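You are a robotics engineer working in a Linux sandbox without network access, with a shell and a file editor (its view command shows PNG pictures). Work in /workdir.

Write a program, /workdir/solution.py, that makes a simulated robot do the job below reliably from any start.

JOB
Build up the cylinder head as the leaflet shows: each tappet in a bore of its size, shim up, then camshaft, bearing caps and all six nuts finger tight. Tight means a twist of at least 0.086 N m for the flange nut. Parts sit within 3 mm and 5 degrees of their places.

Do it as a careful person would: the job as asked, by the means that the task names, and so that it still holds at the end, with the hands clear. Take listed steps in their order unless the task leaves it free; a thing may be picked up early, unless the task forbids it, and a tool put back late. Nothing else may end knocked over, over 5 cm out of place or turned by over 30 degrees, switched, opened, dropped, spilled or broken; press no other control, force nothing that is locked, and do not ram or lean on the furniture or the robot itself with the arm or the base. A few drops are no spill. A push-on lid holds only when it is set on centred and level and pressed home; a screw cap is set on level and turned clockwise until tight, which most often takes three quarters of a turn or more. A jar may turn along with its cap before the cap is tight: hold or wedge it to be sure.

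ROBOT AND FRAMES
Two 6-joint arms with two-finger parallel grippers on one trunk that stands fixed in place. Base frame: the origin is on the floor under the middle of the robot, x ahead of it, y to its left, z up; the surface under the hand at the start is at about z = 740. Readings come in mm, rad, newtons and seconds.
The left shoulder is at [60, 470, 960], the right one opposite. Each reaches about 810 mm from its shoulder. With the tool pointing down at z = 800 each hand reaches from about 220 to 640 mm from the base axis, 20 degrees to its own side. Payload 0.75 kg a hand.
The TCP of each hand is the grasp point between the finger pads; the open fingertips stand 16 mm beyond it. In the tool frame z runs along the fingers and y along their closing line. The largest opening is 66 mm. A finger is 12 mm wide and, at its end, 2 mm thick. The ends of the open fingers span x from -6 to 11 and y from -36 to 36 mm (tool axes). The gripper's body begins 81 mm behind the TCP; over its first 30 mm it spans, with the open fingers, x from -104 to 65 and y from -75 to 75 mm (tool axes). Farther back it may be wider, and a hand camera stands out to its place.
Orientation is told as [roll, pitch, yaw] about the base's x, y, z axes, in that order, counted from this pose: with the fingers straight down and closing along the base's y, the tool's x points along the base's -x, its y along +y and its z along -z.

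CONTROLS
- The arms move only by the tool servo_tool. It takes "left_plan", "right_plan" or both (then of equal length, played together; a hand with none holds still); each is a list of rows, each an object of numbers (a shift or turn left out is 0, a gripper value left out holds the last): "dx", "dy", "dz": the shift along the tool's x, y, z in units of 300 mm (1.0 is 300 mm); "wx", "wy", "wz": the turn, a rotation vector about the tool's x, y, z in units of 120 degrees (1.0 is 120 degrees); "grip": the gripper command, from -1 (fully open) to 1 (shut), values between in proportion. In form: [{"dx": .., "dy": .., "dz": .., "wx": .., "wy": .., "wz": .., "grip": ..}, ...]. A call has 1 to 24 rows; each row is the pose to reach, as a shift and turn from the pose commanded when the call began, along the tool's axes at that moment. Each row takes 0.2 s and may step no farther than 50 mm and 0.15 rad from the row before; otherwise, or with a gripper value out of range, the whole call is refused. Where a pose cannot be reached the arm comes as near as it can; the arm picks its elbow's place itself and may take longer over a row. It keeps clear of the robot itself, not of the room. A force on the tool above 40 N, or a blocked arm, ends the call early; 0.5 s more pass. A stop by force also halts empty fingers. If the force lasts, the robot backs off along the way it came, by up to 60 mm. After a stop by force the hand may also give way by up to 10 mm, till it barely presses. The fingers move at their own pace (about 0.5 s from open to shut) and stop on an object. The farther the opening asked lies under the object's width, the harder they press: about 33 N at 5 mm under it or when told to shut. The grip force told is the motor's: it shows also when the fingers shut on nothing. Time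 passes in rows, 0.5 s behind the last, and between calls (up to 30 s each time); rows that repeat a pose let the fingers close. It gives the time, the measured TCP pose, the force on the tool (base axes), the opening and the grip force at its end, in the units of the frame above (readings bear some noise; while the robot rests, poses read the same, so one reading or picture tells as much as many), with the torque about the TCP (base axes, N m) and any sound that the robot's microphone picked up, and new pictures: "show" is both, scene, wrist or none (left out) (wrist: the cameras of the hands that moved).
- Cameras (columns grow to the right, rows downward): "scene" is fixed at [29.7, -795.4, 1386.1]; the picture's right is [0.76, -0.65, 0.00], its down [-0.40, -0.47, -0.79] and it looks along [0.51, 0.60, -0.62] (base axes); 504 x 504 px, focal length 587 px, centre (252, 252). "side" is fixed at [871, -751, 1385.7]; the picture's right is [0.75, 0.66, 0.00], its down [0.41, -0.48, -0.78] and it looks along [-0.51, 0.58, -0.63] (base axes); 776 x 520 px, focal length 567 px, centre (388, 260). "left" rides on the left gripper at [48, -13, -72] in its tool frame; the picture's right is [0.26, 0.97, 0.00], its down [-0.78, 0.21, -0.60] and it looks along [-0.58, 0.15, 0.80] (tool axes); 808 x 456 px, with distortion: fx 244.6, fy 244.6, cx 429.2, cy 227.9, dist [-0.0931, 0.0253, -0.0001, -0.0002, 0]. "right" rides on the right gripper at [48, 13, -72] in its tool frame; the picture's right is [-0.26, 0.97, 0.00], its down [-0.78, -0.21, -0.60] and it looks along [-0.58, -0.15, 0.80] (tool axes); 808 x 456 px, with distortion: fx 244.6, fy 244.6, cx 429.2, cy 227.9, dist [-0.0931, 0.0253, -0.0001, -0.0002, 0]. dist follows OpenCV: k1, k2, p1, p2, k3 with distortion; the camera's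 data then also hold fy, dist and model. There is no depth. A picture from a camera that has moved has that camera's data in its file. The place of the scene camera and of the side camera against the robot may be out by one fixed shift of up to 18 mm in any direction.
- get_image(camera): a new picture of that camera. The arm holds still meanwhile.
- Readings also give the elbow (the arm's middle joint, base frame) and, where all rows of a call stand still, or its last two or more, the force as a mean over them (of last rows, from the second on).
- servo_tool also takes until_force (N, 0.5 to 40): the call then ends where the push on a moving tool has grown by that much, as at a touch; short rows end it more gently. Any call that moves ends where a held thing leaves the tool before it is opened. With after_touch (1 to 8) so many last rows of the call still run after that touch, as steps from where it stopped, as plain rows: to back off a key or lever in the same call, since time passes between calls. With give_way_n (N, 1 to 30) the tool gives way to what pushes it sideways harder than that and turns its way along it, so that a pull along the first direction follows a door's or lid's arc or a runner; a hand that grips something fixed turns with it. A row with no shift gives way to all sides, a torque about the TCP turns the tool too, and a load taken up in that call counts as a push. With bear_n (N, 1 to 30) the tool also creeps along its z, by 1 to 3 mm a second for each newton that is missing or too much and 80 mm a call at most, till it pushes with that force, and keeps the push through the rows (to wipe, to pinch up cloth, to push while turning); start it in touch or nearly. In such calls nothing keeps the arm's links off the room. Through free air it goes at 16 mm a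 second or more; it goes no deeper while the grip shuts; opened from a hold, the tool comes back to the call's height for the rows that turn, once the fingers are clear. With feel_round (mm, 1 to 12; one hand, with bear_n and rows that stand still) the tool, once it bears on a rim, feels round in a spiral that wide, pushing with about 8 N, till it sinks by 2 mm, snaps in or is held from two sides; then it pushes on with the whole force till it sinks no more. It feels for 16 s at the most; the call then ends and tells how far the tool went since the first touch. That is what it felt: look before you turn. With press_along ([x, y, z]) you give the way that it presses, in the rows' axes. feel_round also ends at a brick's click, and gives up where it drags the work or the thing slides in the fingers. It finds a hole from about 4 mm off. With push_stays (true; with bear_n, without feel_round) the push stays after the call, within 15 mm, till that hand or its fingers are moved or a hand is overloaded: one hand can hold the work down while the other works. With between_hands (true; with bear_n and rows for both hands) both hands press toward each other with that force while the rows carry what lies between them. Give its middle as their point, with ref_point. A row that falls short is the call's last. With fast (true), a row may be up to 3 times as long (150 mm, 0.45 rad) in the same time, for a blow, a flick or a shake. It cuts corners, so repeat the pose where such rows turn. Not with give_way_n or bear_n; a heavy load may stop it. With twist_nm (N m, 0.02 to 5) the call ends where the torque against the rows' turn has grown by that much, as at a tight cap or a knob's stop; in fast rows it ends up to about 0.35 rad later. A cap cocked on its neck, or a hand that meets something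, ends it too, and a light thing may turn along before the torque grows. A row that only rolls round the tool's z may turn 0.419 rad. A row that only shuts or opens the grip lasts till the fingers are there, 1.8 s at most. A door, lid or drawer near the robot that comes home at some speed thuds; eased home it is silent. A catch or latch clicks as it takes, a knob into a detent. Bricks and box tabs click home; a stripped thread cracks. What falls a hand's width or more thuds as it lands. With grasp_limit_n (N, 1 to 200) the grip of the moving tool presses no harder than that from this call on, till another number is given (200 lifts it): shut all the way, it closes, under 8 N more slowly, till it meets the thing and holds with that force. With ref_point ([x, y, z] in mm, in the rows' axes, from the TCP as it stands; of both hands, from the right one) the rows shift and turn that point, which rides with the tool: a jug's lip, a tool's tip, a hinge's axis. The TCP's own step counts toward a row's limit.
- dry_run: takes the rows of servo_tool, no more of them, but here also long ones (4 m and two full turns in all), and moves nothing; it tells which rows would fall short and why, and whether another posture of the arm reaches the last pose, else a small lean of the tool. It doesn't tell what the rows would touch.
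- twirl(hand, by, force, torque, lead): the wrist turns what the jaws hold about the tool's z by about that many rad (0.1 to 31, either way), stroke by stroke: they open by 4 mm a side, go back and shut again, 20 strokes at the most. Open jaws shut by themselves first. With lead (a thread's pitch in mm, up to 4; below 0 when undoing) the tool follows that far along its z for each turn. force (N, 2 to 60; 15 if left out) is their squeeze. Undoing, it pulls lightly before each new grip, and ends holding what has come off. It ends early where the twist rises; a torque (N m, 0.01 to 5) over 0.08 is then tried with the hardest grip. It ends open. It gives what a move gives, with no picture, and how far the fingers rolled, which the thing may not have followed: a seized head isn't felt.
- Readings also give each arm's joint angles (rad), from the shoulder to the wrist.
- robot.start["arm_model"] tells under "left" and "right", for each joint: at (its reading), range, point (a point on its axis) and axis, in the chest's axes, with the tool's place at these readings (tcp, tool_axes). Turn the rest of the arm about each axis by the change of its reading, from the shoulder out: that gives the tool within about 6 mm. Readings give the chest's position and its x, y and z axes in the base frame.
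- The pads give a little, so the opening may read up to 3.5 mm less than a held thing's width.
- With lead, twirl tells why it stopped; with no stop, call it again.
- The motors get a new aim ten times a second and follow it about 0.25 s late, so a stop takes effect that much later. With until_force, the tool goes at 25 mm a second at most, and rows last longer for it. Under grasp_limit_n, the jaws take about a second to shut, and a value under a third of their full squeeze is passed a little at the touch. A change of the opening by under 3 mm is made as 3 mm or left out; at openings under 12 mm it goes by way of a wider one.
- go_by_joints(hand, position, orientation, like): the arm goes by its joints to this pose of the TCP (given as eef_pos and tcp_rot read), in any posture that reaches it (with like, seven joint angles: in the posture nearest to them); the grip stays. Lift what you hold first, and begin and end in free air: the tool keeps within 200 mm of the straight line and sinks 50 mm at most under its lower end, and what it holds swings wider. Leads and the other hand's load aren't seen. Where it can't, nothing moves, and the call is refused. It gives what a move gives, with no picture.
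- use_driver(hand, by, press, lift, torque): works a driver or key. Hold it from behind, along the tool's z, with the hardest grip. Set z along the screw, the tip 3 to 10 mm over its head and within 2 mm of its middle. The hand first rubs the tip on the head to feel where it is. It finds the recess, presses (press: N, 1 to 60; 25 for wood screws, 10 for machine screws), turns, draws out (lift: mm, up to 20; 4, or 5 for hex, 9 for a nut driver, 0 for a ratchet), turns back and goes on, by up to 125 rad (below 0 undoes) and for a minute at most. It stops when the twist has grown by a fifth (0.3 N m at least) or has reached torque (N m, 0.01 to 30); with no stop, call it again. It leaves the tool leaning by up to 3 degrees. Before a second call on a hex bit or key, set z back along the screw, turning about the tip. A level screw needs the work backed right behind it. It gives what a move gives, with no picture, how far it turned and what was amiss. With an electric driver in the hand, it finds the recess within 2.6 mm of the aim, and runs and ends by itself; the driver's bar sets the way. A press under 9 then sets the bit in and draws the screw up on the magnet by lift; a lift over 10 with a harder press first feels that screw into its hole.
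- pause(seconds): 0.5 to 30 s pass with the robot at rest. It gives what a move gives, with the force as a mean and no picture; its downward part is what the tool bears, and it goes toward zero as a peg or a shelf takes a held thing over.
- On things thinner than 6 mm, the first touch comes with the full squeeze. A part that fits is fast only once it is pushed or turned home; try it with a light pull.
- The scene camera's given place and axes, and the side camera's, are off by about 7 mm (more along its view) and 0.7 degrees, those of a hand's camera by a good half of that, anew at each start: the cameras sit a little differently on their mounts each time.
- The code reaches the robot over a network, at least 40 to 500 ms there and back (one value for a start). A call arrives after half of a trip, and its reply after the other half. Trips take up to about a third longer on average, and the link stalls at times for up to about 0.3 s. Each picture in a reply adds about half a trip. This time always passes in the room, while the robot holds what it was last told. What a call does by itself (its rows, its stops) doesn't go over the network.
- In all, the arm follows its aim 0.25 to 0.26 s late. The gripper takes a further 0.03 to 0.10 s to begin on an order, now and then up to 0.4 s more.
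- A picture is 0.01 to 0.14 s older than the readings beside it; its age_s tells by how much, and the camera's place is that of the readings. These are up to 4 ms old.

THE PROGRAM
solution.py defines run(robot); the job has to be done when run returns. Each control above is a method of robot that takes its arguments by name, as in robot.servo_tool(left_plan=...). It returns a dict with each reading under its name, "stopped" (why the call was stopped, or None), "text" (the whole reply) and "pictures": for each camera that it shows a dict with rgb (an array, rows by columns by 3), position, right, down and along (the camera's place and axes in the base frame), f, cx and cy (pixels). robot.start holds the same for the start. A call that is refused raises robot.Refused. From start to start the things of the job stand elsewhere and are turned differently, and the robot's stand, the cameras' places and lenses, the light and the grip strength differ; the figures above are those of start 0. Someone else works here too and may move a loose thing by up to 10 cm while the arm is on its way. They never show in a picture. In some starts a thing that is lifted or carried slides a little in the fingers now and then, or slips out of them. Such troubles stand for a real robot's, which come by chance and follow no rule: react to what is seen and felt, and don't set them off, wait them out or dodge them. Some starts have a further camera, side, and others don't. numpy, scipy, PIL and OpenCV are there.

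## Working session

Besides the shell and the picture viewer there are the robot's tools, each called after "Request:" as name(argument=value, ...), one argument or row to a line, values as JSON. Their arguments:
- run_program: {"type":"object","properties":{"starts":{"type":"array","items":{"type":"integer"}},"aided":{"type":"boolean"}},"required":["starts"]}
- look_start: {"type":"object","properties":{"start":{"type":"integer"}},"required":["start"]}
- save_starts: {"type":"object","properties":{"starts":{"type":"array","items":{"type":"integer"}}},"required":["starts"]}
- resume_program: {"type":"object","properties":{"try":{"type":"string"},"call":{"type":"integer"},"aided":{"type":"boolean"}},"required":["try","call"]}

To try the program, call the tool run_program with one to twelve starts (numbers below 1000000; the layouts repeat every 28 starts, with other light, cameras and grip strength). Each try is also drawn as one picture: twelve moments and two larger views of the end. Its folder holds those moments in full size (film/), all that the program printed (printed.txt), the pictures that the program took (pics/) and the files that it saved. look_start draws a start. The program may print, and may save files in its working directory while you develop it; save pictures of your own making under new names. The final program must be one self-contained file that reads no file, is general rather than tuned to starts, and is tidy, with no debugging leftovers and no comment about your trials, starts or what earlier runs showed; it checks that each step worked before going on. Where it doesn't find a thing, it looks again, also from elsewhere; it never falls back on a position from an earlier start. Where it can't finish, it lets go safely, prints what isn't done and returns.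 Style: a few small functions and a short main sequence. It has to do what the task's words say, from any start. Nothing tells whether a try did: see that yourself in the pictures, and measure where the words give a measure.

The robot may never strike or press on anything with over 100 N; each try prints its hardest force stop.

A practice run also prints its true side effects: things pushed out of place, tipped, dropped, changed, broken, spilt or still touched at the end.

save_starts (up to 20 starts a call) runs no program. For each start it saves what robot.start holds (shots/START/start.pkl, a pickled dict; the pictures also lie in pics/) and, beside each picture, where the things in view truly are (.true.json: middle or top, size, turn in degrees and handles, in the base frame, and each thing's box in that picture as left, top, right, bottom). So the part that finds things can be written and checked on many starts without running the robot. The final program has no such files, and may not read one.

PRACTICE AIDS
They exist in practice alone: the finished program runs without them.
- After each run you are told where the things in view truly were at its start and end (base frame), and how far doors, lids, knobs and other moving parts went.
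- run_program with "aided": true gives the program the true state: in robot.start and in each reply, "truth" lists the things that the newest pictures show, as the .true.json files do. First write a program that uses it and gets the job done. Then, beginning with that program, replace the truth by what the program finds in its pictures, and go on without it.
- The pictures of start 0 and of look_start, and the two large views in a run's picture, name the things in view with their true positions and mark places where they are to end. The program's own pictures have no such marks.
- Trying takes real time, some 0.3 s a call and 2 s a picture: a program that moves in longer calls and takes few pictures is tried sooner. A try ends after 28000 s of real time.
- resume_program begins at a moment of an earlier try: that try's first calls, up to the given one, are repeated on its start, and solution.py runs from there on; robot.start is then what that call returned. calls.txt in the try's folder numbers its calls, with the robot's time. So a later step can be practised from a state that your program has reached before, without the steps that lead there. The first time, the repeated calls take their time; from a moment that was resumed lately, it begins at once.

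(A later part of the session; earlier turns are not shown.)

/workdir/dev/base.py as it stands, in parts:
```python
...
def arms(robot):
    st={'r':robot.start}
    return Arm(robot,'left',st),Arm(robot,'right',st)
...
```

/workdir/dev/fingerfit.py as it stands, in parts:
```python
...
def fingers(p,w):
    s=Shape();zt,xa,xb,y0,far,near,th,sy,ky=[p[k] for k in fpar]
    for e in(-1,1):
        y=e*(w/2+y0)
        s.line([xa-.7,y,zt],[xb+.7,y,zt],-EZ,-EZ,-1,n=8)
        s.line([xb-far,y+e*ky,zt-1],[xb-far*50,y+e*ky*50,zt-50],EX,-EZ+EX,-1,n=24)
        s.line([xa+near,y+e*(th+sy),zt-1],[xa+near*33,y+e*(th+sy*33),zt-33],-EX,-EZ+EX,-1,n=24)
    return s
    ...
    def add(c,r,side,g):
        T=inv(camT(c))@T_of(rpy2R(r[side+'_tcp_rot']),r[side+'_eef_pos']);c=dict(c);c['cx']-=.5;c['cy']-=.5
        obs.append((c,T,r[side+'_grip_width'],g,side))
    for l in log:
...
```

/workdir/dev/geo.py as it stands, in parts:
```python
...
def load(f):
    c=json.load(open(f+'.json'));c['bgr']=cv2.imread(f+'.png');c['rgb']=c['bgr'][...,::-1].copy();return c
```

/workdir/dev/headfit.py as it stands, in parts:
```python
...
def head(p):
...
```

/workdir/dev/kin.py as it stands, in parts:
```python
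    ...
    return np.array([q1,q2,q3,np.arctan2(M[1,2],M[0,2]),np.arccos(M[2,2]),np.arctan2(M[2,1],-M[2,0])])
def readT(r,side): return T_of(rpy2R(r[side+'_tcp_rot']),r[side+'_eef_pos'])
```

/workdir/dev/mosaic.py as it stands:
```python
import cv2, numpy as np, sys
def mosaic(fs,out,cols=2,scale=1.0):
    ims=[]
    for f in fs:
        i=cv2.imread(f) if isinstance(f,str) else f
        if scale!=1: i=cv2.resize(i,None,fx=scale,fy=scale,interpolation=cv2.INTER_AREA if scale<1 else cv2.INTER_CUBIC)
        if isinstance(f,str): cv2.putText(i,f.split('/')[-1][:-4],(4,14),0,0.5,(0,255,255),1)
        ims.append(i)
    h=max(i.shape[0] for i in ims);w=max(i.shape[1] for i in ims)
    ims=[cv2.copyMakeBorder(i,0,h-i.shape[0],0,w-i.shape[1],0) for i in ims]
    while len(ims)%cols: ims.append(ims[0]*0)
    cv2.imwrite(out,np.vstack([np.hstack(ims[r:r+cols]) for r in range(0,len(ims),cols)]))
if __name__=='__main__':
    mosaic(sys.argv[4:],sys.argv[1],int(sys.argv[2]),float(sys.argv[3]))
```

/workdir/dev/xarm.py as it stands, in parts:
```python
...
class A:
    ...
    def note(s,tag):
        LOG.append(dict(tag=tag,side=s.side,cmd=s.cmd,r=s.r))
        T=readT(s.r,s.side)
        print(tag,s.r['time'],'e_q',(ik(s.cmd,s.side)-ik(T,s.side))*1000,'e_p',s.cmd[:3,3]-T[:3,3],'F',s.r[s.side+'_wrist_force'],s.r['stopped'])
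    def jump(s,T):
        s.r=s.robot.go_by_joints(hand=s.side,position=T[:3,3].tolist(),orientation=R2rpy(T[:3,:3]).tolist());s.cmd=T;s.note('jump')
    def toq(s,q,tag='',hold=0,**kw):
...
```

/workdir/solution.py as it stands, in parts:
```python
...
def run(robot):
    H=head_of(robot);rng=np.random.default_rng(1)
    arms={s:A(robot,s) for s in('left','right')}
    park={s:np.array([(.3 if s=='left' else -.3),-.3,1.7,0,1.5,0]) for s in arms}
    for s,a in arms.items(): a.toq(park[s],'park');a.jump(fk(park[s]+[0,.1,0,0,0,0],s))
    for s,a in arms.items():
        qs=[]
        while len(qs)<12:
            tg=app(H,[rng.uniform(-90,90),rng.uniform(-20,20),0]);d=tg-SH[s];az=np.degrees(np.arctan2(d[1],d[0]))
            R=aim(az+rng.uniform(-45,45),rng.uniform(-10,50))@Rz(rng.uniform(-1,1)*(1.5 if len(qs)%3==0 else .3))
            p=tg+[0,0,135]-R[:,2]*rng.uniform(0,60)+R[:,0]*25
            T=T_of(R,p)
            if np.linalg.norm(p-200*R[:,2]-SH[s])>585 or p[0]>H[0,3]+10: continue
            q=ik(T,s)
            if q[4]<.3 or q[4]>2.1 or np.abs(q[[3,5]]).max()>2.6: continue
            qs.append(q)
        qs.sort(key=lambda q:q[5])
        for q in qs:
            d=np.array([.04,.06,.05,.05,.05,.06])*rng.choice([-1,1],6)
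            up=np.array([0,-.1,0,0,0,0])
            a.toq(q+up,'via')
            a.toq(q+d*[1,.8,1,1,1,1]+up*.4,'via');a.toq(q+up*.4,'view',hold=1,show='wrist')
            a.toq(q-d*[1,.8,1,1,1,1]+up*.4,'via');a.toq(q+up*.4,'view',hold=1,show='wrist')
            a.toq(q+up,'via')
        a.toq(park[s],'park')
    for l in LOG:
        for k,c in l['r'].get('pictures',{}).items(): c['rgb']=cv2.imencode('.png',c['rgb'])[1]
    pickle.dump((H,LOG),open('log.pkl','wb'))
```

```bash
mkdir -p /workdir/src && cd /workdir && cat > src/1_geometry.py <<'E'
"""Builds up the cylinder head: tappets, camshaft, bearing caps and nuts.

The hand cameras match the edges of simple models of the parts. The bolted head
serves as a gauge by which both arms learn the errors of their joints.
Lengths are in mm and angles in rad; a pose is a 4 x 4 matrix.
"""
import itertools

import cv2
import numpy as np
from scipy.spatial.transform import Rotation

X, Y, Z = np.eye(3)
DEG = np.pi / 180
DOWN = np.diag([-1.0, 1.0, -1.0, 1.0])


class Trouble(Exception):
    """A step that did not work."""


# ---------------------------------------------------------------- geometry

def length(v):
    return np.linalg.norm(v, axis=-1)


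def unit(v):
    return v / (length(v)[..., None] + 1e-12)


def pose(rotation, position):
    result = np.eye(4)
    result[:3, :3], result[:3, 3] = rotation, position
    return result


def shift(vector):
    return pose(np.eye(3), vector)


def turn(vector):
    return pose(cv2.Rodrigues(np.array(vector, float))[0], 0)


def from_six(six):
    return shift(six[3:]) @ turn(six[:3])


def to_six(frame):
    return np.r_[Rotation.from_matrix(frame[:3, :3]).as_rotvec(), frame[:3, 3]]


def inverse(frame):
    return pose(frame[:3, :3].T, -frame[:3, :3].T @ frame[:3, 3])


def carried(frame, points):
    return np.asarray(points, float) @ frame[:3, :3].T + frame[:3, 3]


def heading(frame):
    return np.arctan2(frame[1, 0], frame[0, 0])


def lean(frame):
    return np.arccos(np.clip(frame[2, 2], -1, 1))


def upright(position, yaw=0.0):
    return shift(position) @ turn(yaw * Z)


def raised(frame, height):
    return shift(height * Z) @ frame


def pointing(azimuth, tilt, skew=0.0):
    """Tool axes with the fingers down, then swung out towards the azimuth by the tilt."""
    return turn(azimuth * Z) @ turn(skew * X) @ turn(-tilt * Y) @ DOWN

E
cat > src/2_shapes.py <<'E'

# ---------------------------------------------------------------- models

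class Shape:
    """The edges that a thing shows in a picture, and the solids that it is made of.

    An edge sample holds: point, tangent, way into its face, the face's normal, and
    whether that face is brighter (1), darker (-1) or either (0) than what lies beyond.
    """

    def __init__(self, colour=(0.45, 0.45, 0.1)):
        self.colour = colour
        self.edges, self.outlines, self.blocks, self.rods, self.pits = [], [], [], [], []

    def line(self, start, end, inward, normal, sign, count):
        start, end = np.array(start, float), np.array(end, float)
        for part in (np.arange(count) + 0.5) / count:
            self.edges.append(np.r_[start + part * (end - start), unit(end - start), inward, normal, sign])

    def ring(self, centre, radius, sign, count, axis=Z):
        first = np.cross(Y, axis)
        for angle in np.arange(count) * 2 * np.pi / count:
            out = first * np.cos(angle) + np.cross(axis, first) * np.sin(angle)
            self.edges.append(np.r_[centre + radius * out, np.cross(axis, out), -out, axis, sign])

    def box(self, corner, opposite):
        low, high = np.minimum(corner, opposite), np.maximum(corner, opposite)
        self.blocks.append((np.r_[np.eye(3), -np.eye(3)], np.r_[high, -low]))

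    def rod(self, start, end, radius, sign=0, counts=None):
        """A cylinder; counts tells how many samples its sides and its two ends get."""
        self.rods.append((np.array(start, float), np.array(end, float), radius))
        if counts:
            self.outlines.append((*self.rods[-1], sign, counts))

    def samples(self, eye):
        rows = [np.reshape(self.edges, (-1, 13))]
        for start, end, radius, sign, counts in self.outlines:
            axis = unit(end - start)
            along = (eye - start) @ axis
            across = eye - start - along * axis
            front = unit(across)
            side = np.cross(axis, front)
            limit = np.arccos(min(radius / (length(across) + 1e-6), 1))
            parts = (np.arange(counts[0])[:, None] + 0.5) / max(counts[0], 1)
            for way in (-1, 1):
                out = front * np.cos(limit) + way * side * np.sin(limit)
                rows.append(np.c_[start + parts * (end - start) + radius * out,
                                  np.tile(np.r_[axis, -out, front, sign], (counts[0], 1))])
            for centre, count, inward in ((start, counts[1], axis), (end, counts[2], -axis)):
                parts = (2 * np.arange(count)[:, None] + 1) / max(count, 1) - 1
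                facing = (eye - centre) @ inward < 0
                angles = np.pi + parts * (np.pi - limit) if facing else parts * limit
                out = front * np.cos(angles) + side * np.sin(angles)
                rows.append(np.c_[centre + radius * out, np.cross(axis, out), -out if facing else 0 * out + inward,
                                  np.tile(np.r_[unit(eye - centre), sign], (count, 1))])
        return np.vstack(rows)

    def hides(self, points, eye, margin=-0.3):
        """Which points the solids hide from the eye."""
        rays = eye - points + 1e-9
        hidden, sunk = np.zeros((2, len(points)), bool)
        for centre, radius in self.pits:
            rise = (centre[2] - points[:, 2]) / rays[:, 2]
            inside = (length((points - centre)[:, :2]) < radius + 0.1) & (rise > 1e-4)
            hidden |= inside & (length((points + rise[:, None] * rays - centre)[:, :2]) > radius - 1)
            sunk |= inside
        for index, (normals, limits) in enumerate(self.blocks):
            speed = rays @ normals.T
            cross = (limits + margin - points @ normals.T) / speed
            enter, leave = np.where(speed < 0, cross, 0).max(1), np.where(speed > 0, cross, 1).min(1)
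            hidden |= (leave > np.maximum(enter, 0)) & ~(sunk & (index == 0))
        for start, end, radius in self.rods:
            axis = unit(end - start)
            along, speed = (points - start) @ axis, rays @ axis
            ends = np.array([-margin - along, length(end - start) + margin - along]) / speed
            enter, leave = np.maximum(ends.min(0), 0), np.minimum(ends.max(0), 1)
            off, drift = points - start - along[:, None] * axis, rays - speed[:, None] * axis
            nearest = np.clip(-(off * drift).sum(1) / ((drift ** 2).sum(1) + 1e-9), enter, leave)
            hidden |= (leave > enter) & (length(off + nearest[:, None] * drift) < radius + margin)
        return hidden

    def distance(self, points):
        """How far each point lies from the solids."""
        gaps = [length(np.maximum(points @ normals.T - limits, 0)) for normals, limits in self.blocks]
        for start, end, radius in self.rods:
            axis = unit(end - start)
            along = (points - start) @ axis
            across = length(points - start - along[..., None] * axis) - radius
            gaps.append(np.hypot(np.maximum(across, 0), np.maximum(np.maximum(-along, along - length(end - start)), 0)))
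        return np.min(gaps, axis=0)


BENCH, TRAY_FLOOR, DECK = 740.0, 744.0, 811.0
SADDLES, STUD_SIDE, BORE_SIDE = (-92.0, 0.0, 92.0), 23.0, 26.1
SADDLE_TOP, STUD_TOP, BORE_DEPTH = 28.9, 61.3, 15.3
FINGERTIP = 16.8


def head_shape():
    """Origin in the middle of the deck, x towards the sprocket end."""
    shape = Shape()
    shape.box([-146.3, -59.6, BENCH - DECK], [146.3, 59.6, 0])
    for way in (-1, 1):
        shape.line([way * 146.3, -50, 0], [way * 146.3, 50, 0], -way * X, Z, 1, 20)
        shape.line([-146.3, way * 59.6, 4.3], [146.3, way * 59.6, 4.3], -way * Y, Z, 1, 40)
        shape.box([-146.3, way * 52.6, 0], [146.3, way * 59.6, 4.3])
        for along in (-119.1, -101.1, 101.1, 119.1):
            shape.ring(np.array([along, way * 74, -58.7]), 4.9, 1, 6)
    for saddle in SADDLES:
        for along, radius in ((saddle + BORE_SIDE, 16.9), (saddle - BORE_SIDE, 14.65)):
            shape.ring(along * X, radius, -1, 32)
            shape.ring(along * X - BORE_DEPTH * Z, 8.4, -1, 16)
            shape.pits.append((along * X, radius))
        shape.box([saddle - 8, -31.7, 0], [saddle + 8, 31.7, SADDLE_TOP - 12.2])
        for way in (-1, 1):
            face, end, top = saddle + way * 7.75, way * 31.7, SADDLE_TOP
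            shape.box([saddle - 8, way * 9.8, 0], [saddle + 8, end, top])
            shape.rod([saddle, way * STUD_SIDE, top], [saddle, way * STUD_SIDE, STUD_TOP], 3.65, -1, (8, 4, 6))
            shape.line([face, -31.7, 0], [face, 31.7, 0], Z, way * X, -1, 12)
            shape.line([saddle - 7, end, 0], [saddle + 7, end, 0], Z, way * Y, -1, 4)
            shape.line([saddle - 7, end, top], [saddle + 7, end, top], -Z, way * Y, -1, 4)
            shape.line([saddle - 7, way * 12.2, top], [saddle + 7, way * 12.2, top], way * Y, Z, 1, 4)
            for side in (-1, 1):
                shape.line([face, side * 12.2, top], [face, side * 31.7, top], -Z, way * X, -1, 5)
                shape.line([face, side * 31.7, 0], [face, side * 31.7, top], -side * Y, way * X, 0, 5)
    return shape


def finger_shape(opening):
    """Both fingers in the tool frame; each is a wedge that widens away from its tip."""
    shape = Shape(None)
    for way in (-1, 1):
        inner = opening / 2 + 0.15
        tip = np.array([0, way * inner, FINGERTIP])
        far, near = np.array([-0.36, way * 0.099, -1]), np.array([0.21, way * 0.412, -1])
        shape.line(tip + 7.1 * X, tip - 0.8 * X, -Z, -Z, -1, 8)
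        shape.line(tip - 1.53 * X + far, tip - 1.53 * X + 50 * far, X, X - Z, -1, 24)
        corner = tip + [7.8, way * 2.88, 0]
        shape.line(corner + near, corner + 33 * near, -X, -X - Z, -1, 24)
        normals = unit(np.array([Z, [1, 0, 0.21], [-1, 0, 0.36], [0, -way, -0.099], [0, way, 0.412]]))
        shape.blocks.append((normals, (normals * [tip, corner, tip - 1.53 * X, tip, corner]).sum(1)))
    return shape


HEAD = head_shape()

E
cat > src/3_vision.py <<'E'

# ---------------------------------------------------------------- vision

class View:
    """A picture with its camera's pose and the things (shape, pose) that may block its sight."""

    def __init__(self, picture, camera, blinds=()):
        self.rgb, self.camera, self.blinds = picture["rgb"], camera, list(blinds)
        self.focal = np.array([picture["f"], picture.get("fy", picture["f"])])
        self.centre = np.array([picture["cx"], picture["cy"]]) - 0.5
        self.lens = picture.get("dist", np.zeros(5))
        self.size = np.array(self.rgb.shape[1::-1])
        self.cache = {}

    def pixels(self, points):
        """Where points of the base frame appear; far outside if they are out of sight."""
        local = carried(inverse(self.camera), points)
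        flat = local[..., :2] / np.maximum(local[..., 2:], 1)
        square = (flat ** 2).sum(-1, keepdims=True)
        flat = flat * (1 + square * (self.lens[0] + square * self.lens[1]))
        return np.where((local[..., 2:] > 15) & (square < 4.4), flat * self.focal + self.centre, -99)

    def grey(self, colour):
        """One channel mixed from the three; with no mixture, one that only tells black from the rest."""
        if colour not in self.cache:
            rgb = self.rgb.astype(np.float32)
            mixed = rgb @ np.float32(colour) if colour else np.minimum(rgb.max(2), 130)
            self.cache[colour] = cv2.GaussianBlur(mixed, (0, 0), 0.6)
        return self.cache[colour]

    def slopes(self, colour, blur):
        """The way in which the picture gets brighter, with strong edges all counted alike."""
        if (colour, blur) not in self.cache:
            grey = cv2.GaussianBlur(self.grey(colour), (0, 0), blur)
            slopes = np.dstack([cv2.Sobel(grey, -1, 1, 0), cv2.Sobel(grey, -1, 0, 1)]) * (blur / 3.2)
            slopes /= length(slopes)[..., None] + 25
            self.cache[colour, blur] = np.pad(slopes[1:-1, 1:-1], ((1, 1), (1, 1), (0, 0)))
        return self.cache[colour, blur]

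    def shows(self, points):
        pixels = self.pixels(points)
        seen = ((pixels > 3) & (pixels < self.size - 4)).all(1)
        for shape, frame in self.blinds:
            back = inverse(frame)
            seen &= ~shape.hides(carried(back, points), carried(back, self.camera[:3, 3]), 0.5)
        return seen

    def edges(self, shape, frame, blind=True):
        """The visible samples: points, pixels, the way to the brighter side, and whether that is known."""
        eye = carried(inverse(frame), self.camera[:3, 3])
        rows = shape.samples(eye)
        rows = rows[(unit(eye - rows[:, :3]) * rows[:, 9:12]).sum(1) > 0.08]
        if shape.colour:
            rows = rows[~shape.hides(rows[:, :3], eye)]
        if blind:
            rows = rows[self.shows(carried(frame, rows[:, :3]))]
        pixels, along, inward = (self.pixels(carried(frame, rows[:, :3] + 0.1 * step))
                                 for step in (0, rows[:, 3:6], rows[:, 6:9]))
        normals = unit((along - pixels)[:, ::-1] * [-1, 1])
        flipped = ((inward - pixels) * normals).sum(1) * np.where(rows[:, 12] < 0, -1, 1) < 0
        return rows[:, :3], pixels, np.where(flipped[:, None], -normals, normals), rows[:, 12] != 0


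def seek(grey, pixels, normals, signed, reach):
    """How far along its normal each sample's edge lies in the picture, and how strong it is."""
    steps = np.arange(-reach - 1, reach + 1.01, 0.5)
    profile = 0
    for aside in (-1, 0, 1):
        spots = (pixels + aside * normals[:, ::-1] * [-1, 1])[:, None] + steps[:, None] * normals[:, None]
        profile += cv2.remap(grey, spots.astype(np.float32), None, cv2.INTER_LINEAR, borderMode=cv2.BORDER_REPLICATE) / 3
    rise = profile[:, 2:] - profile[:, :-2]
    rise = np.where(signed[:, None], rise, np.abs(rise))
    before, middle, after, steps = rise[:, :-2], rise[:, 1:-1], rise[:, 2:], steps[2:-2]
    peaks = (middle >= after) & (middle > before) & (middle > 4)
    merit = peaks * np.sqrt(np.abs(middle)) * np.exp(-0.7 * (steps / reach) ** 2)
    best = np.arange(len(pixels)), merit.argmax(1)
    bend = np.minimum(before[best] - 2 * middle[best] + after[best], -1e-6)
    return steps[best[1]] + np.clip((before[best] - after[best]) / bend, -1, 1) / 4, middle[best] * peaks[best]


def fit(sights, guess, spread, reaches=(6, 4, 3, 2, 2)):
    """Moves a pose till its edges lie on those of the pictures.

    sights are pairs (view, shape); spread tells how far each of the six ways of moving is trusted.
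    Returns the pose, the share of its visible edges that were found, and their number.
    """
    frame, stiffness = guess, np.diag(0.5 / np.square(spread))
    for reach in reaches:
        rates, gaps, weights = [], [], []
        for view, shape in sights:
            points, pixels, normals, signed = view.edges(shape, frame)
            if len(points) < 8:
                continue
            gap, strength = seek(view.grey(shape.colour), pixels, normals, signed, reach)
            moved = [view.pixels(carried(frame @ from_six(way * 1e-4), points)) for way in np.eye(6)]
            rates.append(((moved - pixels) * normals).sum(2).T * 1e4)
            gaps.append(gap)
            weights.append(np.minimum(strength / 20, 1))
        if not rates:
            return frame, 0.0, 0
        rates, gaps, weights = np.vstack(rates), np.concatenate(gaps), np.concatenate(weights)
        drift, step = to_six(inverse(guess) @ frame), np.zeros(6)
        for _ in range(6):
            trust = weights / (1 + ((gaps - rates @ step) * 4 / reach) ** 2)
            step = np.linalg.solve(rates.T * trust @ rates + stiffness, rates.T * trust @ gaps - stiffness @ drift)
        frame = frame @ from_six(step)
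    found = (weights > 0.3) & (np.abs(gaps - rates @ step) < 1)
    return frame, found.mean(), found.sum()


def sweep(view, shape, centre, span, step, yaws, blur=1.5, most=120):
    """Tries an upright shape on a level grid round the centre; gives merits and poses, the best first."""
    ticks = [np.arange(-half, half + 0.1, step) for half in np.broadcast_to(span, 2)]
    grid = np.stack(np.meshgrid(*ticks, [0], indexing="ij"), -1)[:, :, 0]
    slopes, merits = view.slopes(shape.colour, blur), []
    for yaw in yaws:
        frame = upright(centre, yaw)
        points, _, normals, signed = view.edges(shape, frame, blind=False)
        merit, chosen = np.zeros(grid.shape[:2]), slice(None, None, 1 + signed.sum() // most)
        for point, normal in zip(carried(frame, points[signed][chosen]), normals[signed][chosen]):
            rise = cv2.remap(slopes, view.pixels(point + grid).astype(np.float32), None, cv2.INTER_LINEAR) @ normal
            merit += rise * np.abs(rise)
        merits.append(merit / max(signed[chosen].sum(), 1))
    merit, which = np.max(merits, axis=0), np.argmax(merits, axis=0)
    peaks = np.argwhere((merit >= cv2.dilate(merit, np.ones((5, 5)))) & (merit > 0))
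    peaks = sorted(map(tuple, peaks), key=lambda peak: -merit[peak])
    return [(merit[peak], upright(centre + grid[peak], yaws[which[peak]])) for peak in peaks[:16]]

E
cat > src/4_arm.py <<'E'

# ---------------------------------------------------------------- arms

UPPER_ARM, FOREARM, HAND = np.array([59.55, 0.0, 300.0]), 300.0, 199.8
JOINT_AXES = (Z, Y, Y, Z, Y, Z)
LOWEST = np.array([-2.9, -1.7, 0.42, -2.9, 0.25, -2.9])
HIGHEST = np.array([2.9, 1.15, 3.0, 2.9, 2.1, 2.9])
SAG = np.array([0.0, -0.024, -0.007, 0.0, -0.002, 0.0])
FRICTION = np.array([0.003, 0.021, 0.010, 0.005, 0.006, 0.005])
OFFSET_SPREAD = np.array([1.5, 0.6, 0.8, 3.0, 1.5, 2.5]) * DEG


def links(shoulder, angles):
    """The frames of the six joints, and last that of the tool."""
    frames = [shift(shoulder)]
    for angle, axis, arm in zip(angles, JOINT_AXES, (0, 0, UPPER_ARM, 0, FOREARM * Z, 0)):
        frames.append(frames[-1] @ shift(arm) @ turn(angle * axis))
    return frames[1:] + [frames[-1] @ shift(HAND * Z)]


def joint_rates(shoulder, angles, point):
    """How the tool turns and how its point shifts with each joint."""
    frames = links(shoulder, angles)
    axes = np.array([frame[:3, :3] @ axis for frame, axis in zip(frames, JOINT_AXES)])
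    return np.c_[axes, np.cross(axes, [point - frame[:3, 3] for frame in frames[:6]])].T


def joint_angles(shoulder, tool):
    """The joint angles for a tool pose; the elbow comes out straight where it is out of reach."""
    wrist = tool[:3, 3] - HAND * tool[:3, 2] - shoulder
    upper, crank = length(UPPER_ARM), np.arctan2(UPPER_ARM[0], UPPER_ARM[2])
    bend = np.arccos(np.clip((wrist @ wrist - upper ** 2 - FOREARM ** 2) / (2 * upper * FOREARM), -1, 1))
    waist = np.arctan2(wrist[1], wrist[0])
    lift = (np.arctan2(length(wrist[:2]), wrist[2])
            - np.arctan2(FOREARM * np.sin(bend), upper + FOREARM * np.cos(bend)) - crank)
    rest = inverse(turn(waist * Z) @ turn((lift + bend + crank) * Y)) @ tool
    return np.array([waist, lift, bend + crank, np.arctan2(rest[1, 2], rest[0, 2]), lean(rest),
                     np.arctan2(rest[2, 1], -rest[2, 0])])


def camera_pose(picture):
    axes = np.transpose([picture["right"], picture["down"], picture["along"]])
    return pose(Rotation.from_matrix(axes).as_matrix(), picture["position"])


class Arm:
    """One arm. Its poses are true ones: the readings, corrected by the joints' learnt offsets."""

    def __init__(self, robot, side):
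        self.robot, self.side = robot, side
        self.way = 1 if side == "left" else -1
        self.shoulder = np.array([60.0, 470.0 * self.way, 960.0])
        self.offsets, self.sag = np.zeros(6), SAG.copy()
        self.read(robot.start)
        self.command = self.reading
        self.mount = inverse(self.reading) @ camera_pose(robot.start["pictures"][side])

    def read(self, reply):
        rotation = Rotation.from_euler("xyz", reply[self.side + "_tcp_rot"]).as_matrix()
        self.reading = pose(rotation, reply[self.side + "_eef_pos"]) @ DOWN
        self.motors = joint_angles(self.shoulder, self.reading)
        self.opening = reply[self.side + "_grip_width"]
        self.reply = reply

    @property
    def tool(self):
        return links(self.shoulder, self.motors + self.offsets)[-1]

    def motors_for(self, tool):
        return joint_angles(self.shoulder, tool) - self.offsets

    def room(self, tool):
        """How far the joints stay from their limits in this pose; below zero it is out of reach."""
        motors = self.motors_for(tool)
        return min((motors - LOWEST).min(), (HIGHEST - motors).min())

    def send(self, commands, opening=None, **options):
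        """Plays a row for each set of commanded joint angles, and more rows where a step is too long."""
        frames = [self.command]
        for angles in commands:
            last, step = frames[-1], to_six(inverse(frames[-1]) @ links(self.shoulder, angles)[-1])
            count = 1 + int(max(length(step[:3]) / 0.145, length(step[3:]) / 48))
            frames += [last @ from_six(step * (index + 1) / count) for index in range(count)]
        for chunk in np.array_split(frames[1:], (len(frames) + 18) // 20):
            rows = []
            for frame in chunk:
                step = to_six(inverse(self.command) @ frame) / np.repeat([120 * DEG, 300], 3)
                rows.append(dict(zip(("wx", "wy", "wz", "dx", "dy", "dz"), step.tolist())))
                if opening is not None:
                    rows[-1]["grip"] = float(np.clip(1 - opening / 33, -1, 1))
            self.read(self.robot.servo_tool(**{self.side + "_plan": rows}, **options))
            self.command = chunk[-1]
            trace("send", self.side, len(rows), "e", (joint_angles(self.shoulder, self.command) - self.motors) * 1000, "w", self.opening, "F", self.reply[self.side + "_wrist_force"], self.reply["stopped"], level=2) #D
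            if self.reply["stopped"]:
                self.command = self.reading
                return False
        return True

    def follow(self, path, **options):
        """Runs through motor angles; each command leads its joint by what gravity and friction take."""
        ways = np.clip(np.diff([self.motors, *path], axis=0) / 0.001, -1, 1)
        return self.send(path + self.sag + ways * FRICTION, **options)

    def swing(self, tool, **options):
        """Goes to a pose by the joints, through free air."""
        goal = self.motors_for(tool)
        count = 1 + int(max(np.abs(goal - self.motors) / [0.07, 0.07, 0.1, 0.12, 0.12, 0.13]))
        return self.follow(np.linspace(self.motors, goal, count + 1)[1:], **options)

    def slide(self, tool, pace=12.0, **options):
        """Goes to a pose along a straight line, by so many mm a row."""
        start = self.tool
        step = to_six(inverse(start) @ tool)
        count = 1 + int(max(length(step[3:]), 200 * length(step[:3])) / pace)
        path = [self.motors_for(start @ from_six(step * (index + 1) / count)) for index in range(count)]
        return self.follow(np.array(path), **options)

    def jump(self, tool):
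        """Goes to a pose by the robot's own means, after which the commanded pose is known."""
        target = links(self.shoulder, self.motors_for(tool))[-1]
        angles = Rotation.from_matrix((target @ DOWN)[:3, :3]).as_euler("xyz")
        self.read(self.robot.go_by_joints(hand=self.side, position=target[:3, 3].tolist(), orientation=angles.tolist()))
        self.command = self.reading if self.reply["stopped"] else target

    def grip(self, opening, rows=1, **options):
        self.send([joint_angles(self.shoulder, self.command)] * rows, opening, **options)

    def settle(self, tool, point=FINGERTIP * Z, within=0.4, rise=1.0, tries=12):
        """Brings a point of the tool to its place against the joints' friction; the wrist does the finest steps."""
        goal = carried(tool, point)
        bias = np.zeros(6)
        for attempt in range(tries):
            now = self.tool
            miss = np.r_[to_six(tool @ inverse(now))[:3], goal - carried(now, point)]
            trace("settle", attempt, np.degrees(miss[:3]), miss[3:], level=1) #D
            if length(miss[3:5]) < within and abs(miss[5]) < rise and length(miss[:3]) < 1.2 * DEG:
                return True
            weights = 1 / np.array([DEG, DEG, DEG, within, within, rise])
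            rates = joint_rates(self.shoulder, self.motors + self.offsets, carried(now, point)) * weights[:, None]
            for joints in ([3, 4], [3, 4, 5], [0, 3, 4, 5], [1, 3, 4, 5], [0, 1, 3, 4, 5], range(6)):
                step = np.zeros(6)
                step[joints] = np.linalg.solve(rates[:, joints].T @ rates[:, joints] + 400 * np.eye(len(joints)),
                                               rates[:, joints].T @ (miss * weights))
                if length(miss * weights - rates @ step) < 0.8:
                    break
            ways, before = np.sign(step) * (np.abs(step) > 0.0007), self.motors
            self.send([before + step + self.sag + bias + ways * FRICTION])
            bias += 0.7 * np.abs(ways) * np.clip(before + step - self.motors, -0.006, 0.006)
        return False

    def view(self):
        picture = self.robot.get_image(camera=self.side)["pictures"][self.side]
        return View(picture, self.tool @ self.mount, [(finger_shape(self.opening), self.tool)])

    def find_mount(self):
        """Learns how the camera sits on the hand from the outlines of the fingers."""
        sights = []
        for opening in (30, 66):
            self.grip(opening, 2)
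            view = self.view()
            view.camera, view.blinds = np.eye(4), []
            sights.append((view, finger_shape(self.opening)))
        tool = inverse(self.mount)
        for view, _ in sights:
            view.camera = self.mount
        spread = [0.01, 0.01, 0.01, 4, 4, 4]
        best = max((fit(sights, shift(nudge), spread, (16, 8, 4, 2, 2)) for nudge in 4 * np.r_[np.eye(3), -np.eye(3)]),
                   key=lambda result: result[2])
        trace("mount", self.side, to_six(best[0]), best[1:]) #D
        self.mount = inverse(best[0]) @ self.mount


class Gauge:
    """Finds the head's place and the offsets of both arms' joints from all sights of the head."""

    def __init__(self, arms, head):
        self.arms, self.head, self.sights = arms, head, []

    def add(self, arm, seen):
        self.sights.append((arm, arm.motors, inverse(arm.tool) @ seen))
        for _ in range(3 if len(self.sights) < 12 else 1):
            self.refine()

    def refine(self):
        stiffness = 1 / np.r_[OFFSET_SPREAD, OFFSET_SPREAD, 1, 300, 300, 3] ** 2
        matrix = np.diag(stiffness)
        pull = -stiffness * np.r_[self.arms[0].offsets, self.arms[1].offsets, 0, 0, 0, self.head[2, 3] - DECK]
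        for arm, motors, seen in self.sights:
            tool = links(arm.shoulder, motors + arm.offsets)[-1]
            point, error = tool[:3, 3], self.head @ inverse(tool @ seen)
            miss = np.r_[to_six(error)[:3], carried(error, point) - point]
            rates, first = np.zeros((6, 16)), 6 * self.arms.index(arm)
            rates[:, first:first + 6] = joint_rates(arm.shoulder, motors + arm.offsets, point)
            rates[:, 12] = -np.r_[Z, np.cross(Z, point - self.head[:3, 3])]
            rates[3:, 13:] = -np.eye(3)
            weights = 1 / (np.repeat([0.15 * DEG, 0.5], 3) * max(1, length(seen[:3, 3]) / 150)) ** 2
            if len(self.sights) > 8:
                weights /= 1 + miss ** 2 @ weights / 30
            matrix += rates.T * weights @ rates
            pull += rates.T * weights @ miss
        step = np.linalg.solve(matrix, pull)
        for arm, change in zip(self.arms, (step[:6], step[6:12])):
            arm.offsets = arm.offsets + change
        self.head = upright(self.head[:3, 3] + step[13:], heading(self.head) + step[12])

E
cat > dev/dbg.py <<'E'
import pickle as _pickle, time as _time, os as _os
np.set_printoptions(precision=2, suppress=True, linewidth=250)
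_LOG = open("trace.txt", "w") if _os.path.exists("solution.py") and "runs" in _os.getcwd() else None
_STATE = dict(calls=0, t0=_time.time(), time=0, pics=0)
def trace(*a, level=0):
    if _LOG:
        print(f"[{_STATE['calls']} {_STATE['time']:.0f}s p{_STATE['pics']}]" + "  " * level, *[round(float(x), 2) if isinstance(x, (float, np.floating)) else x for x in a], file=_LOG, flush=True)
class Spy:
    def __init__(s, robot): s.robot, s.start, s.Refused, s.truth = robot, robot.start, robot.Refused, robot.start.get("truth")
    def __getattr__(s, name):
        def call(**kw):
            r = getattr(s.robot, name)(**kw); _STATE["calls"] += 1; _STATE["time"] = r.get("time", _STATE["time"])
            if r.get("truth"): s.truth = r["truth"]
            if r.get("pictures"): _STATE["pics"] = _STATE["calls"]
            if any("reach" in k for k in r): trace("!! reach", [k for k in r if "reach" in k])
            if r.get("stopped"): trace("!! stopped", r["stopped"])
            if "sound" in r.get("text", "") or "heard" in r.get("text", ""): trace("!! sound", [l for l in r["text"].split("\n") if "sound" in l or "heard" in l])
            return r
        return call
def keep(tag, view, **more):
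    d = dict(tag=tag, call=_STATE["calls"], jpg=cv2.imencode(".png", view.rgb)[1], camera=view.camera, focal=view.focal, centre=view.centre, lens=view.lens, **more)
    with open("views.pkl", "ab") as f: _pickle.dump(d, f)
def kept(folder):
    out = []
    with open(folder + "/views.pkl", "rb") as f:
        while True:
            try: d = _pickle.load(f)
            except EOFError: return out
            v = View(dict(rgb=cv2.imdecode(d["jpg"], 1), f=d["focal"][0], fy=d["focal"][1], cx=d["centre"][0] + .5, cy=d["centre"][1] + .5, dist=d["lens"]), d["camera"])
            if "tool" in d: v.blinds = [(finger_shape(d["opening"]), d["tool"])]
            v.info = d; out.append(v)
def drawn(view, items, k=1, box=None):
    im = cv2.resize(view.rgb[..., ::-1], None, fx=k, fy=k, interpolation=cv2.INTER_CUBIC)
    for shape, frame in items:
        for p in view.edges(shape, frame)[1]:
            cv2.circle(im, tuple((((p + .5) * k - .5) * 16).round().astype(int).tolist()), 12 if k < 2 else 20, (255, 0, 255), -1, cv2.LINE_AA, 4)
    if box is not None:
        c = np.clip(view.pixels(np.array(box[0], float)), box[1], view.size - box[1]); x0, y0 = ((c - box[1]) * k).astype(int); n = int(2 * box[1] * k)
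        im = im[y0:y0 + n, x0:x0 + n].copy()
    return im
E
cat > dev/build.py <<'E'
import sys,glob,re
# build.py final | dev [experiment.py]
mode=sys.argv[1]
src=''.join(open(f).read() for f in sorted(glob.glob('/workdir/src/[0-9]*.py')))
if mode=='final':
    src=''.join(l for l in src.splitlines(True) if not l.rstrip().endswith('#D'))
    src=re.sub(r'\n{4,}','\n\n\n',src).rstrip()+'\n'
    open('/workdir/solution.py','w').write(src)
else:
    src+='\n'+open('/workdir/dev/dbg.py').read()
    open('/workdir/dev/core.py','w').write(src)
    if len(sys.argv)>2: open('/workdir/solution.py','w').write(src+'\n'+open(sys.argv[2]).read())
E
python3 dev/build.py dev && cat > tmp/t.py <<'E'
import sys; sys.path.insert(0,'dev')
from core import *
import pickle,time
from mosaic import mosaic
lay=pickle.load(open('tmp/layouts.pkl','rb'))
class Fake:
    def __init__(s,d): s.start=d
ims=[]
for s in range(0,28,2):
    d=pickle.load(open(f'shots/{s}/start.pkl','rb'))
    for side in ('left','right'):
        a=Arm(Fake(d),side);v=View(d['pictures'][side],a.tool@a.mount,[(finger_shape(66),a.tool)])
        t=time.time()
        c=sweep(v,HEAD,np.array([510,-50,DECK]),(170,200),6,np.arange(66,115,6)*DEG,2.5,80)
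        t1=time.time()
        r=max((fit([(v,HEAD)],f,[.1,.1,.1,40,40,40],(10,6,4,3,2,2)) for m,f in c[:3]),key=lambda r:r[2])
        print(s,side,np.round([m for m,f in c[:3]],2),r[0][:3,3],lay[s][0][:2,3],round(r[1],2),r[2],round(t1-t,2),round(time.time()-t1,2))
        if s<8: ims.append(drawn(v,[(HEAD,r[0])]))
mosaic(ims,'tmp/a.png',2,1)
E
python3 tmp/t.py
```

```text
0 left [0.13 0.12 0.11] [ 500.15 -172.76  820.76] [ 512.5 -160. ] 0.82 183 0.23 0.1
0 right [0.15 0.13 0.11] [ 492.2  -146.41  830.95] [ 512.5 -160. ] 0.91 295 0.23 0.1
2 left [0.19 0.17 0.11] [457.31 -72.62 817.65] [447.5 -37.5] 0.92 263 0.24 0.11
2 right [0.23 0.18 0.12] [446.95 -57.43 810.85] [447.5 -37.5] 0.89 324 0.24 0.11
4 left [0.24 0.2  0.11] [448.74  -8.13 813.22] [447.5   5. ] 0.89 345 0.26 0.12
4 right [0.27 0.23 0.17] [461.94  -5.46 805.83] [447.5   5. ] 0.89 335 0.25 0.12
6 left [0.14 0.14 0.11] [548.69 -57.74 815.26] [545. -40.] 0.86 195 0.25 0.11
6 right [0.16 0.1  0.1 ] [553.4  -70.51 801.3 ] [545. -40.] 0.91 233 0.25 0.11
8 left [0.24 0.21 0.12] [533.27 -70.68 813.48] [545. -65.] 0.94 341 0.25 0.12
8 right [0.15 0.12 0.1 ] [543.96 -64.44 809.63] [545. -65.] 0.93 155 0.25 0.12
10 left [0.25 0.22 0.13] [512.72  49.58 813.9 ] [505.   27.5] 0.88 391 0.25 0.11
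10 right [0.11 0.1  0.09] [408.76 120.11 813.93] [505.   27.5] 0.19 71 0.24 0.1
12 left [0.21 0.19 0.12] [594.76 -14.24 816.27] [600.  -22.5] 0.96 357 0.23 0.11
12 right [0.03 0.03 0.03] [ 524.2  -202.05  776.93] [600.  -22.5] 0.11 27 0.25 0.1
14 left [0.11 0.09 0.09] [622.36 -25.61 818.15] [615. -80.] 0.41 148 0.24 0.11
14 right [0.12 0.1  0.1 ] [ 613.05 -144.27  789.83] [615. -80.] 0.79 209 0.25 0.11
16 left [0.19 0.17 0.15] [ 560.63 -101.65  810.38] [ 562.5 -112.5] 0.94 244 0.24 0.11
16 right [0.16 0.1  0.09] [526.03 -85.66 816.79] [ 562.5 -112.5] 0.98 221 0.23 0.11
18 left [0.22 0.21 0.13] [561.58  -6.2  818.31] [565.  10.] 0.96 389 0.25 0.11
18 right [0.1  0.09 0.09] [562.54 -29.58 810.79] [565.  10.] 0.98 185 0.25 0.11
20 left [0.13 0.11 0.11] [ 497.87 -122.45  822.1 ] [510.  -97.5] 0.83 207 0.25 0.1
20 right [0.18 0.15 0.11] [ 484.41 -106.38  805.35] [510.  -97.5] 0.81 285 0.23 0.11
22 left [0.18 0.14 0.12] [ 458.96 -105.67  803.76] [ 457.5 -122.5] 0.92 261 0.23 0.1
22 right [0.29 0.16 0.13] [ 447.97 -105.61  820.26] [ 457.5 -122.5] 0.82 462 0.23 0.11
24 left [0.18 0.16 0.15] [ 449.4  -146.07  810.35] [ 432.5 -155. ] 0.87 220 0.23 0.11
24 right [0.4  0.25 0.17] [ 445.43 -162.53  810.84] [ 432.5 -155. ] 0.97 588 0.24 0.12
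26 left [0.25 0.14 0.14] [434.6  -45.1  804.22] [462.5 -67.5] 0.86 404 0.25 0.12
26 right [0.23 0.16 0.13] [427.69 -63.79 807.47] [462.5 -67.5] 0.75 299 0.25 0.11
```

```bash
cd /workdir && python3 - <<'E'
s=open('src/4_arm.py').read()
s=s.replace('''        self.read(self.robot.go_by_joints(hand=self.side, position=target[:3, 3].tolist(), orientation=angles.tolist()))
''','''        like = np.insert(self.motors_for(tool) * np.where([1, 0, 0, 1, 0, 1], -self.way, 1), 2, 0)
        self.read(self.robot.go_by_joints(hand=self.side, position=target[:3, 3].tolist(),
                                          orientation=angles.tolist(), like=like.tolist()))
''')
s=s.replace('''        tool = inverse(self.mount)
''','')
s=s.replace('''    def view(self):
''','''    def bearing(self, point):
        return np.arctan2(*(point - self.shoulder)[1::-1])

    def vantage(self, target, distance, tilt=25 * DEG, swerve=0.0, spin=0.0):
        """A pose that shows the target from that far, or from as near as the arm reaches."""
        tool = pointing(self.bearing(target) + swerve, tilt) @ turn(spin * Z)
        tool = shift(target - carried(tool, self.mount[:3, 3] + distance * unit(Z - 0.3 * X))) @ tool
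        for _ in range(100):
            if self.room(tool) > 0.05:
                break
            tool = shift(5 * unit((self.shoulder - tool[:3, 3]) * [1, 1, 0])) @ tool
        return tool

    def view(self):
''')
open('src/4_arm.py','w').write(s)
E
cat > src/5_job.py <<'E'

# ---------------------------------------------------------------- the job

BENCH_MIDDLE = np.array([500.0, -40.0, DECK])


class Job:
    def __init__(self, robot):
        self.robot = robot
        self.arms = self.left, self.right = Arm(robot, "left"), Arm(robot, "right")
        self.gauge = None

    @property
    def head(self):
        return self.gauge.head

    def parking(self, arm):
        return shift([330, 430 * arm.way, 1030]) @ pointing(0, 20 * DEG)

    def search_head(self, view, centre, span, yaws):
        tries = [fit([(view, HEAD)], frame, [0.1, 0.1, 0.1, 40, 40, 40], (10, 6, 4, 3, 2, 2))
                 for _, frame in sweep(view, HEAD, centre, span, 6, yaws, 2.5, 80)[:4]]
        frame, share, count = max(tries, key=lambda result: result[2], default=(None, 0, 0))
        trace("search_head", share, count, frame[:3, 3]) #D
        return frame if share > 0.5 and count > 120 else None

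    def calibrate(self):
        for arm in self.arms:
            arm.jump(self.parking(arm))
            arm.find_mount()
        for arm in self.arms:
            arm.swing(arm.vantage(BENCH_MIDDLE, 330))
            seen = self.search_head(arm.view(), BENCH_MIDDLE, (180, 220), np.arange(60, 121, 6) * DEG)
            if self.gauge is None:
                self.gauge = Gauge(self.arms, upright([*seen[:2, 3], DECK], heading(seen)))
            self.gauge.add(arm, seen)
            for along, distance, tilt, swerve, spin in ((0, 230, 45, 0, 0), (60, 200, 35, 35, 0), (-60, 200, 35, -35, 0),
                                                        (60, 210, 5, 0, 50), (-60, 210, 5, 0, -50)):
                target = carried(self.head, [along, 0, 30])
                arm.swing(arm.vantage(target, distance, tilt * DEG, swerve * DEG, spin * DEG))
                view = arm.view()
                seen = self.search_head(view, self.head[:3, 3], 24, [heading(self.head)])
                if seen is not None:
                    trace("before", to_six(inverse(self.head) @ seen) * [57, 57, 57, 1, 1, 1]) #D
                    self.gauge.add(arm, seen)
            trace("offsets", np.degrees(arm.offsets), self.head[:3, 3], np.degrees(heading(self.head))) #D
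            arm.swing(self.parking(arm))
E
cat > dev/x1.py <<'E'
def run(robot):
    robot=Spy(robot);job=Job(robot);job.calibrate()
    truth={(t['name'],tuple(t['centre'])):t for t in robot.start['truth']}.values()
    get=lambda n:[t for t in truth if n in t['name']]
    def shoot(arm,tag,target,dist,tilt,swerve,spin=0,low=800):
        T=arm.vantage(np.array(target,float),dist,tilt*DEG,swerve*DEG,spin*DEG)
        z=min(carried(T,[[3,0,17],[60,0,-80],[0,33,17],[0,-33,17]])[:,2])
        if z<low: T=raised(T,low-z)
        arm.swing(raised(T,40));arm.slide(T);ok=arm.settle(T)
        keep(tag,arm.view(),tool=arm.tool,opening=arm.opening,target=target,head=job.head,truth=list(truth))
        arm.slide(raised(T,40))
    L,R=job.arms
    for t in get('large')[:1]+get('small')[:1]:
        for tilt,sw in ((0,0),(20,40),(20,-40),(40,0)): shoot(L,t['name'],t['centre'],105,tilt,sw,low=785)
    shoot(L,'redtray',np.mean([t['centre'] for t in get('tappet')],0),230,10,0)
    L.swing(raised(L.tool,120))
    c=get('camshaft')[0];ax=np.array([np.cos(np.radians(c['yaw'])),np.sin(np.radians(c['yaw'])),0])
    for u in (-110,0,90):
        for tilt,sw in ((0,40),(0,-20)): shoot(L,'camshaft',c['centre']+u*ax,150,tilt,sw,low=880)
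    L.swing(raised(L.tool,80));L.swing(job.parking(L))
    for t in get('nut')[-1:]+get('cap')[-1:]:
        for tilt,sw in ((0,0),(20,40),(20,-40),(40,0)): shoot(R,t['name'],t['centre'],95,tilt,sw,low=775)
    shoot(R,'greentray',np.mean([t['centre'] for t in get('nut')+get('cap')],0),230,10,0)
    R.swing(raised(R.tool,120))
    for u in (110,0,-110):
        for tilt,sw in ((0,-40),(0,20)): shoot(R,'camshaft',c['centre']+u*ax,150,tilt,sw,low=880)
    R.swing(raised(R.tool,80));R.swing(job.parking(R))
E
python3 dev/build.py dev dev/x1.py
```

```text
(no output)
```

Request:
run_program(
  starts=[17,19,7],
  aided=true,
)

```text
start 17: the program ran to its end; ended at 1188 s after 637 calls; force stops 0; side effects: none; picture: runs/009_start17/film.png
truly, at the start (base frame, mm): large tappet middle [489.0, 373.0, 757.0], turned -105.0 degrees; small tappet middle [470.0, 305.0, 757.0], turned -105.0 degrees; large tappet middle [410.0, 322.0, 757.0], turned -105.0 degrees; small tappet middle [548.0, 356.0, 757.0], turned -105.0 degrees; large tappet middle [429.0, 389.0, 757.0], turned -105.0 degrees; small tappet middle [530.0, 289.0, 757.0], turned -105.0 degrees; camshaft middle [338.0, 2.0, 780.0], turned -101.0 degrees; bearing cap middle [478.0, -288.0, 754.0], turned -93.0 degrees; bearing cap middle [475.0, -346.0, 754.0], turned -93.0 degrees; bearing cap middle [472.0, -404.0, 754.0], turned -93.0 degrees; flange nut middle [399.0, -284.0, 750.0], turned -93.0 degrees; flange nut middle [353.0, -281.0, 750.0], turned -93.0 degrees; flange nut middle [396.0, -342.0, 750.0], turned -93.0 degrees; flange nut middle [350.0, -339.0, 750.0], turned -93.0 degrees; flange nut middle [393.0, -400.0, 750.0], turned -93.0 degrees; flange nut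 middle [347.0, -397.0, 750.0], turned -93.0 degrees
truly, at the end (base frame, mm): large tappet middle [489.0, 373.0, 757.0], turned -105.0 degrees; small tappet middle [470.0, 305.0, 757.0], turned -105.0 degrees; large tappet middle [410.0, 322.0, 757.0], turned -105.0 degrees; small tappet middle [548.0, 356.0, 757.0], turned -105.0 degrees; large tappet middle [429.0, 389.0, 757.0], turned -105.0 degrees; small tappet middle [530.0, 289.0, 757.0], turned -105.0 degrees; camshaft middle [310.0, -42.0, 780.0], turned -104.0 degrees; bearing cap middle [478.0, -288.0, 754.0], turned -93.0 degrees; bearing cap middle [475.0, -346.0, 754.0], turned -93.0 degrees; bearing cap middle [472.0, -404.0, 754.0], turned -93.0 degrees; flange nut middle [399.0, -284.0, 750.0], turned -93.0 degrees; flange nut middle [353.0, -281.0, 750.0], turned -93.0 degrees; flange nut middle [396.0, -342.0, 750.0], turned -93.0 degrees; flange nut middle [350.0, -339.0, 750.0], turned -93.0 degrees; flange nut middle [393.0, -400.0, 750.0], turned -93.0 degrees; flange nut middle [347.0, -397.0, 750.0], turned -93.0 degrees

start 19: the program ran to its end; ended at 648 s after 512 calls; force stops 4, the hardest at 72 N; side effects: none; picture: runs/009_start19/film.png
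truly, at the start (base frame, mm): large tappet middle [399.0, 314.0, 757.0], turned -96.0 degrees; small tappet middle [392.0, 245.0, 757.0], turned -96.0 degrees; large tappet middle [330.0, 251.0, 757.0], turned -96.0 degrees; small tappet middle [460.0, 308.0, 757.0], turned -96.0 degrees; large tappet middle [337.0, 321.0, 757.0], turned -96.0 degrees; small tappet middle [453.0, 239.0, 757.0], turned -96.0 degrees; camshaft middle [285.0, -55.0, 780.0], turned -89.0 degrees; bearing cap middle [568.0, -344.0, 754.0], turned -82.0 degrees; bearing cap middle [576.0, -402.0, 754.0], turned -82.0 degrees; bearing cap middle [584.0, -459.0, 754.0], turned -82.0 degrees; flange nut middle [490.0, -355.0, 750.0], turned -82.0 degrees; flange nut middle [444.0, -361.0, 750.0], turned -82.0 degrees; flange nut middle [498.0, -412.0, 750.0], turned -82.0 degrees; flange nut middle [452.0, -419.0, 750.0], turned -82.0 degrees; flange nut middle [506.0, -470.0, 750.0], turned -82.0 degrees; flange nut middle [460.0, -476.0, 750.0], turned -82.0 degrees
truly, at the end (base frame, mm): large tappet middle [415.0, 363.0, 757.0], turned -61.0 degrees; small tappet middle [397.0, 269.0, 757.0], turned -94.0 degrees; large tappet middle [336.0, 273.0, 757.0], turned -94.0 degrees; small tappet middle [480.0, 349.0, 757.0], turned -133.0 degrees; large tappet middle [365.0, 359.0, 761.0], turned -161.0 degrees; small tappet middle [459.0, 264.0, 757.0], turned -94.0 degrees; camshaft middle [306.0, -25.0, 780.0], turned -61.0 degrees; bearing cap middle [568.0, -344.0, 754.0], turned -82.0 degrees; bearing cap middle [576.0, -402.0, 754.0], turned -82.0 degrees; bearing cap middle [584.0, -459.0, 754.0], turned -82.0 degrees; flange nut middle [490.0, -355.0, 750.0], turned -82.0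 degrees; flange nut middle [444.0, -361.0, 750.0], turned -82.0 degrees; flange nut middle [498.0, -412.0, 750.0], turned -82.0 degrees; flange nut middle [452.0, -419.0, 750.0], turned -82.0 degrees; flange nut middle [506.0, -470.0, 750.0], turned -82.0 degrees; flange nut middle [460.0, -476.0, 750.0], turned -82.0 degrees

start 7: the program ran to its end; ended at 993 s after 560 calls; force stops 3, the hardest at 106 N; side effects: none; picture: runs/009_start7/film.png
truly, at the start (base frame, mm): large tappet middle [388.0, 378.0, 757.0], turned -80.0 degrees; small tappet middle [401.0, 309.0, 757.0], turned -80.0 degrees; large tappet middle [340.0, 298.0, 757.0], turned -80.0 degrees; small tappet middle [449.0, 389.0, 757.0], turned -80.0 degrees; large tappet middle [327.0, 367.0, 757.0], turned -80.0 degrees; small tappet middle [462.0, 320.0, 757.0], turned -80.0 degrees; camshaft middle [365.0, 62.0, 780.0], turned -89.0 degrees; bearing cap middle [527.0, -175.0, 754.0], turned -72.0 degrees; bearing cap middle [546.0, -230.0, 754.0], turned -72.0 degrees; bearing cap middle [564.0, -285.0, 754.0], turned -72.0 degrees; flange nut middle [452.0, -200.0, 750.0], turned -72.0 degrees; flange nut middle [409.0, -215.0, 750.0], turned -72.0 degrees; flange nut middle [471.0, -255.0, 750.0], turned -72.0 degrees; flange nut middle [427.0, -270.0, 750.0], turned -72.0 degrees; flange nut middle [489.0, -310.0, 750.0], turned -72.0 degrees; flange nut middle [445.0, -325.0, 750.0], turned -72.0 degrees
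truly, at the end (base frame, mm): large tappet middle [388.0, 378.0, 757.0], turned -80.0 degrees; small tappet middle [401.0, 309.0, 757.0], turned -80.0 degrees; large tappet middle [340.0, 298.0, 757.0], turned -80.0 degrees; small tappet middle [449.0, 389.0, 757.0], turned -80.0 degrees; large tappet middle [327.0, 367.0, 757.0], turned -80.0 degrees; small tappet middle [462.0, 320.0, 757.0], turned -80.0 degrees; camshaft middle [365.0, 62.0, 780.0], turned -89.0 degrees; bearing cap middle [594.0, -213.0, 754.0], turned -77.0 degrees; bearing cap middle [607.0, -270.0, 754.0], turned -77.0 degrees; bearing cap middle [620.0, -326.0, 754.0], turned -77.0 degrees; flange nut middle [508.0, -215.0, 750.0], turned -76.0 degrees; flange nut middle [473.0, -241.0, 750.0], turned -77.0 degrees; flange nut middle [530.0, -287.0, 750.0], turned -77.0 degrees; flange nut middle [485.0, -297.0, 750.0], turned -77.0 degrees; flange nut middle [543.0, -344.0, 750.0], turned -77.0 degrees; flange nut middle [498.0, -354.0, 750.0], turned -77.0 degrees
```

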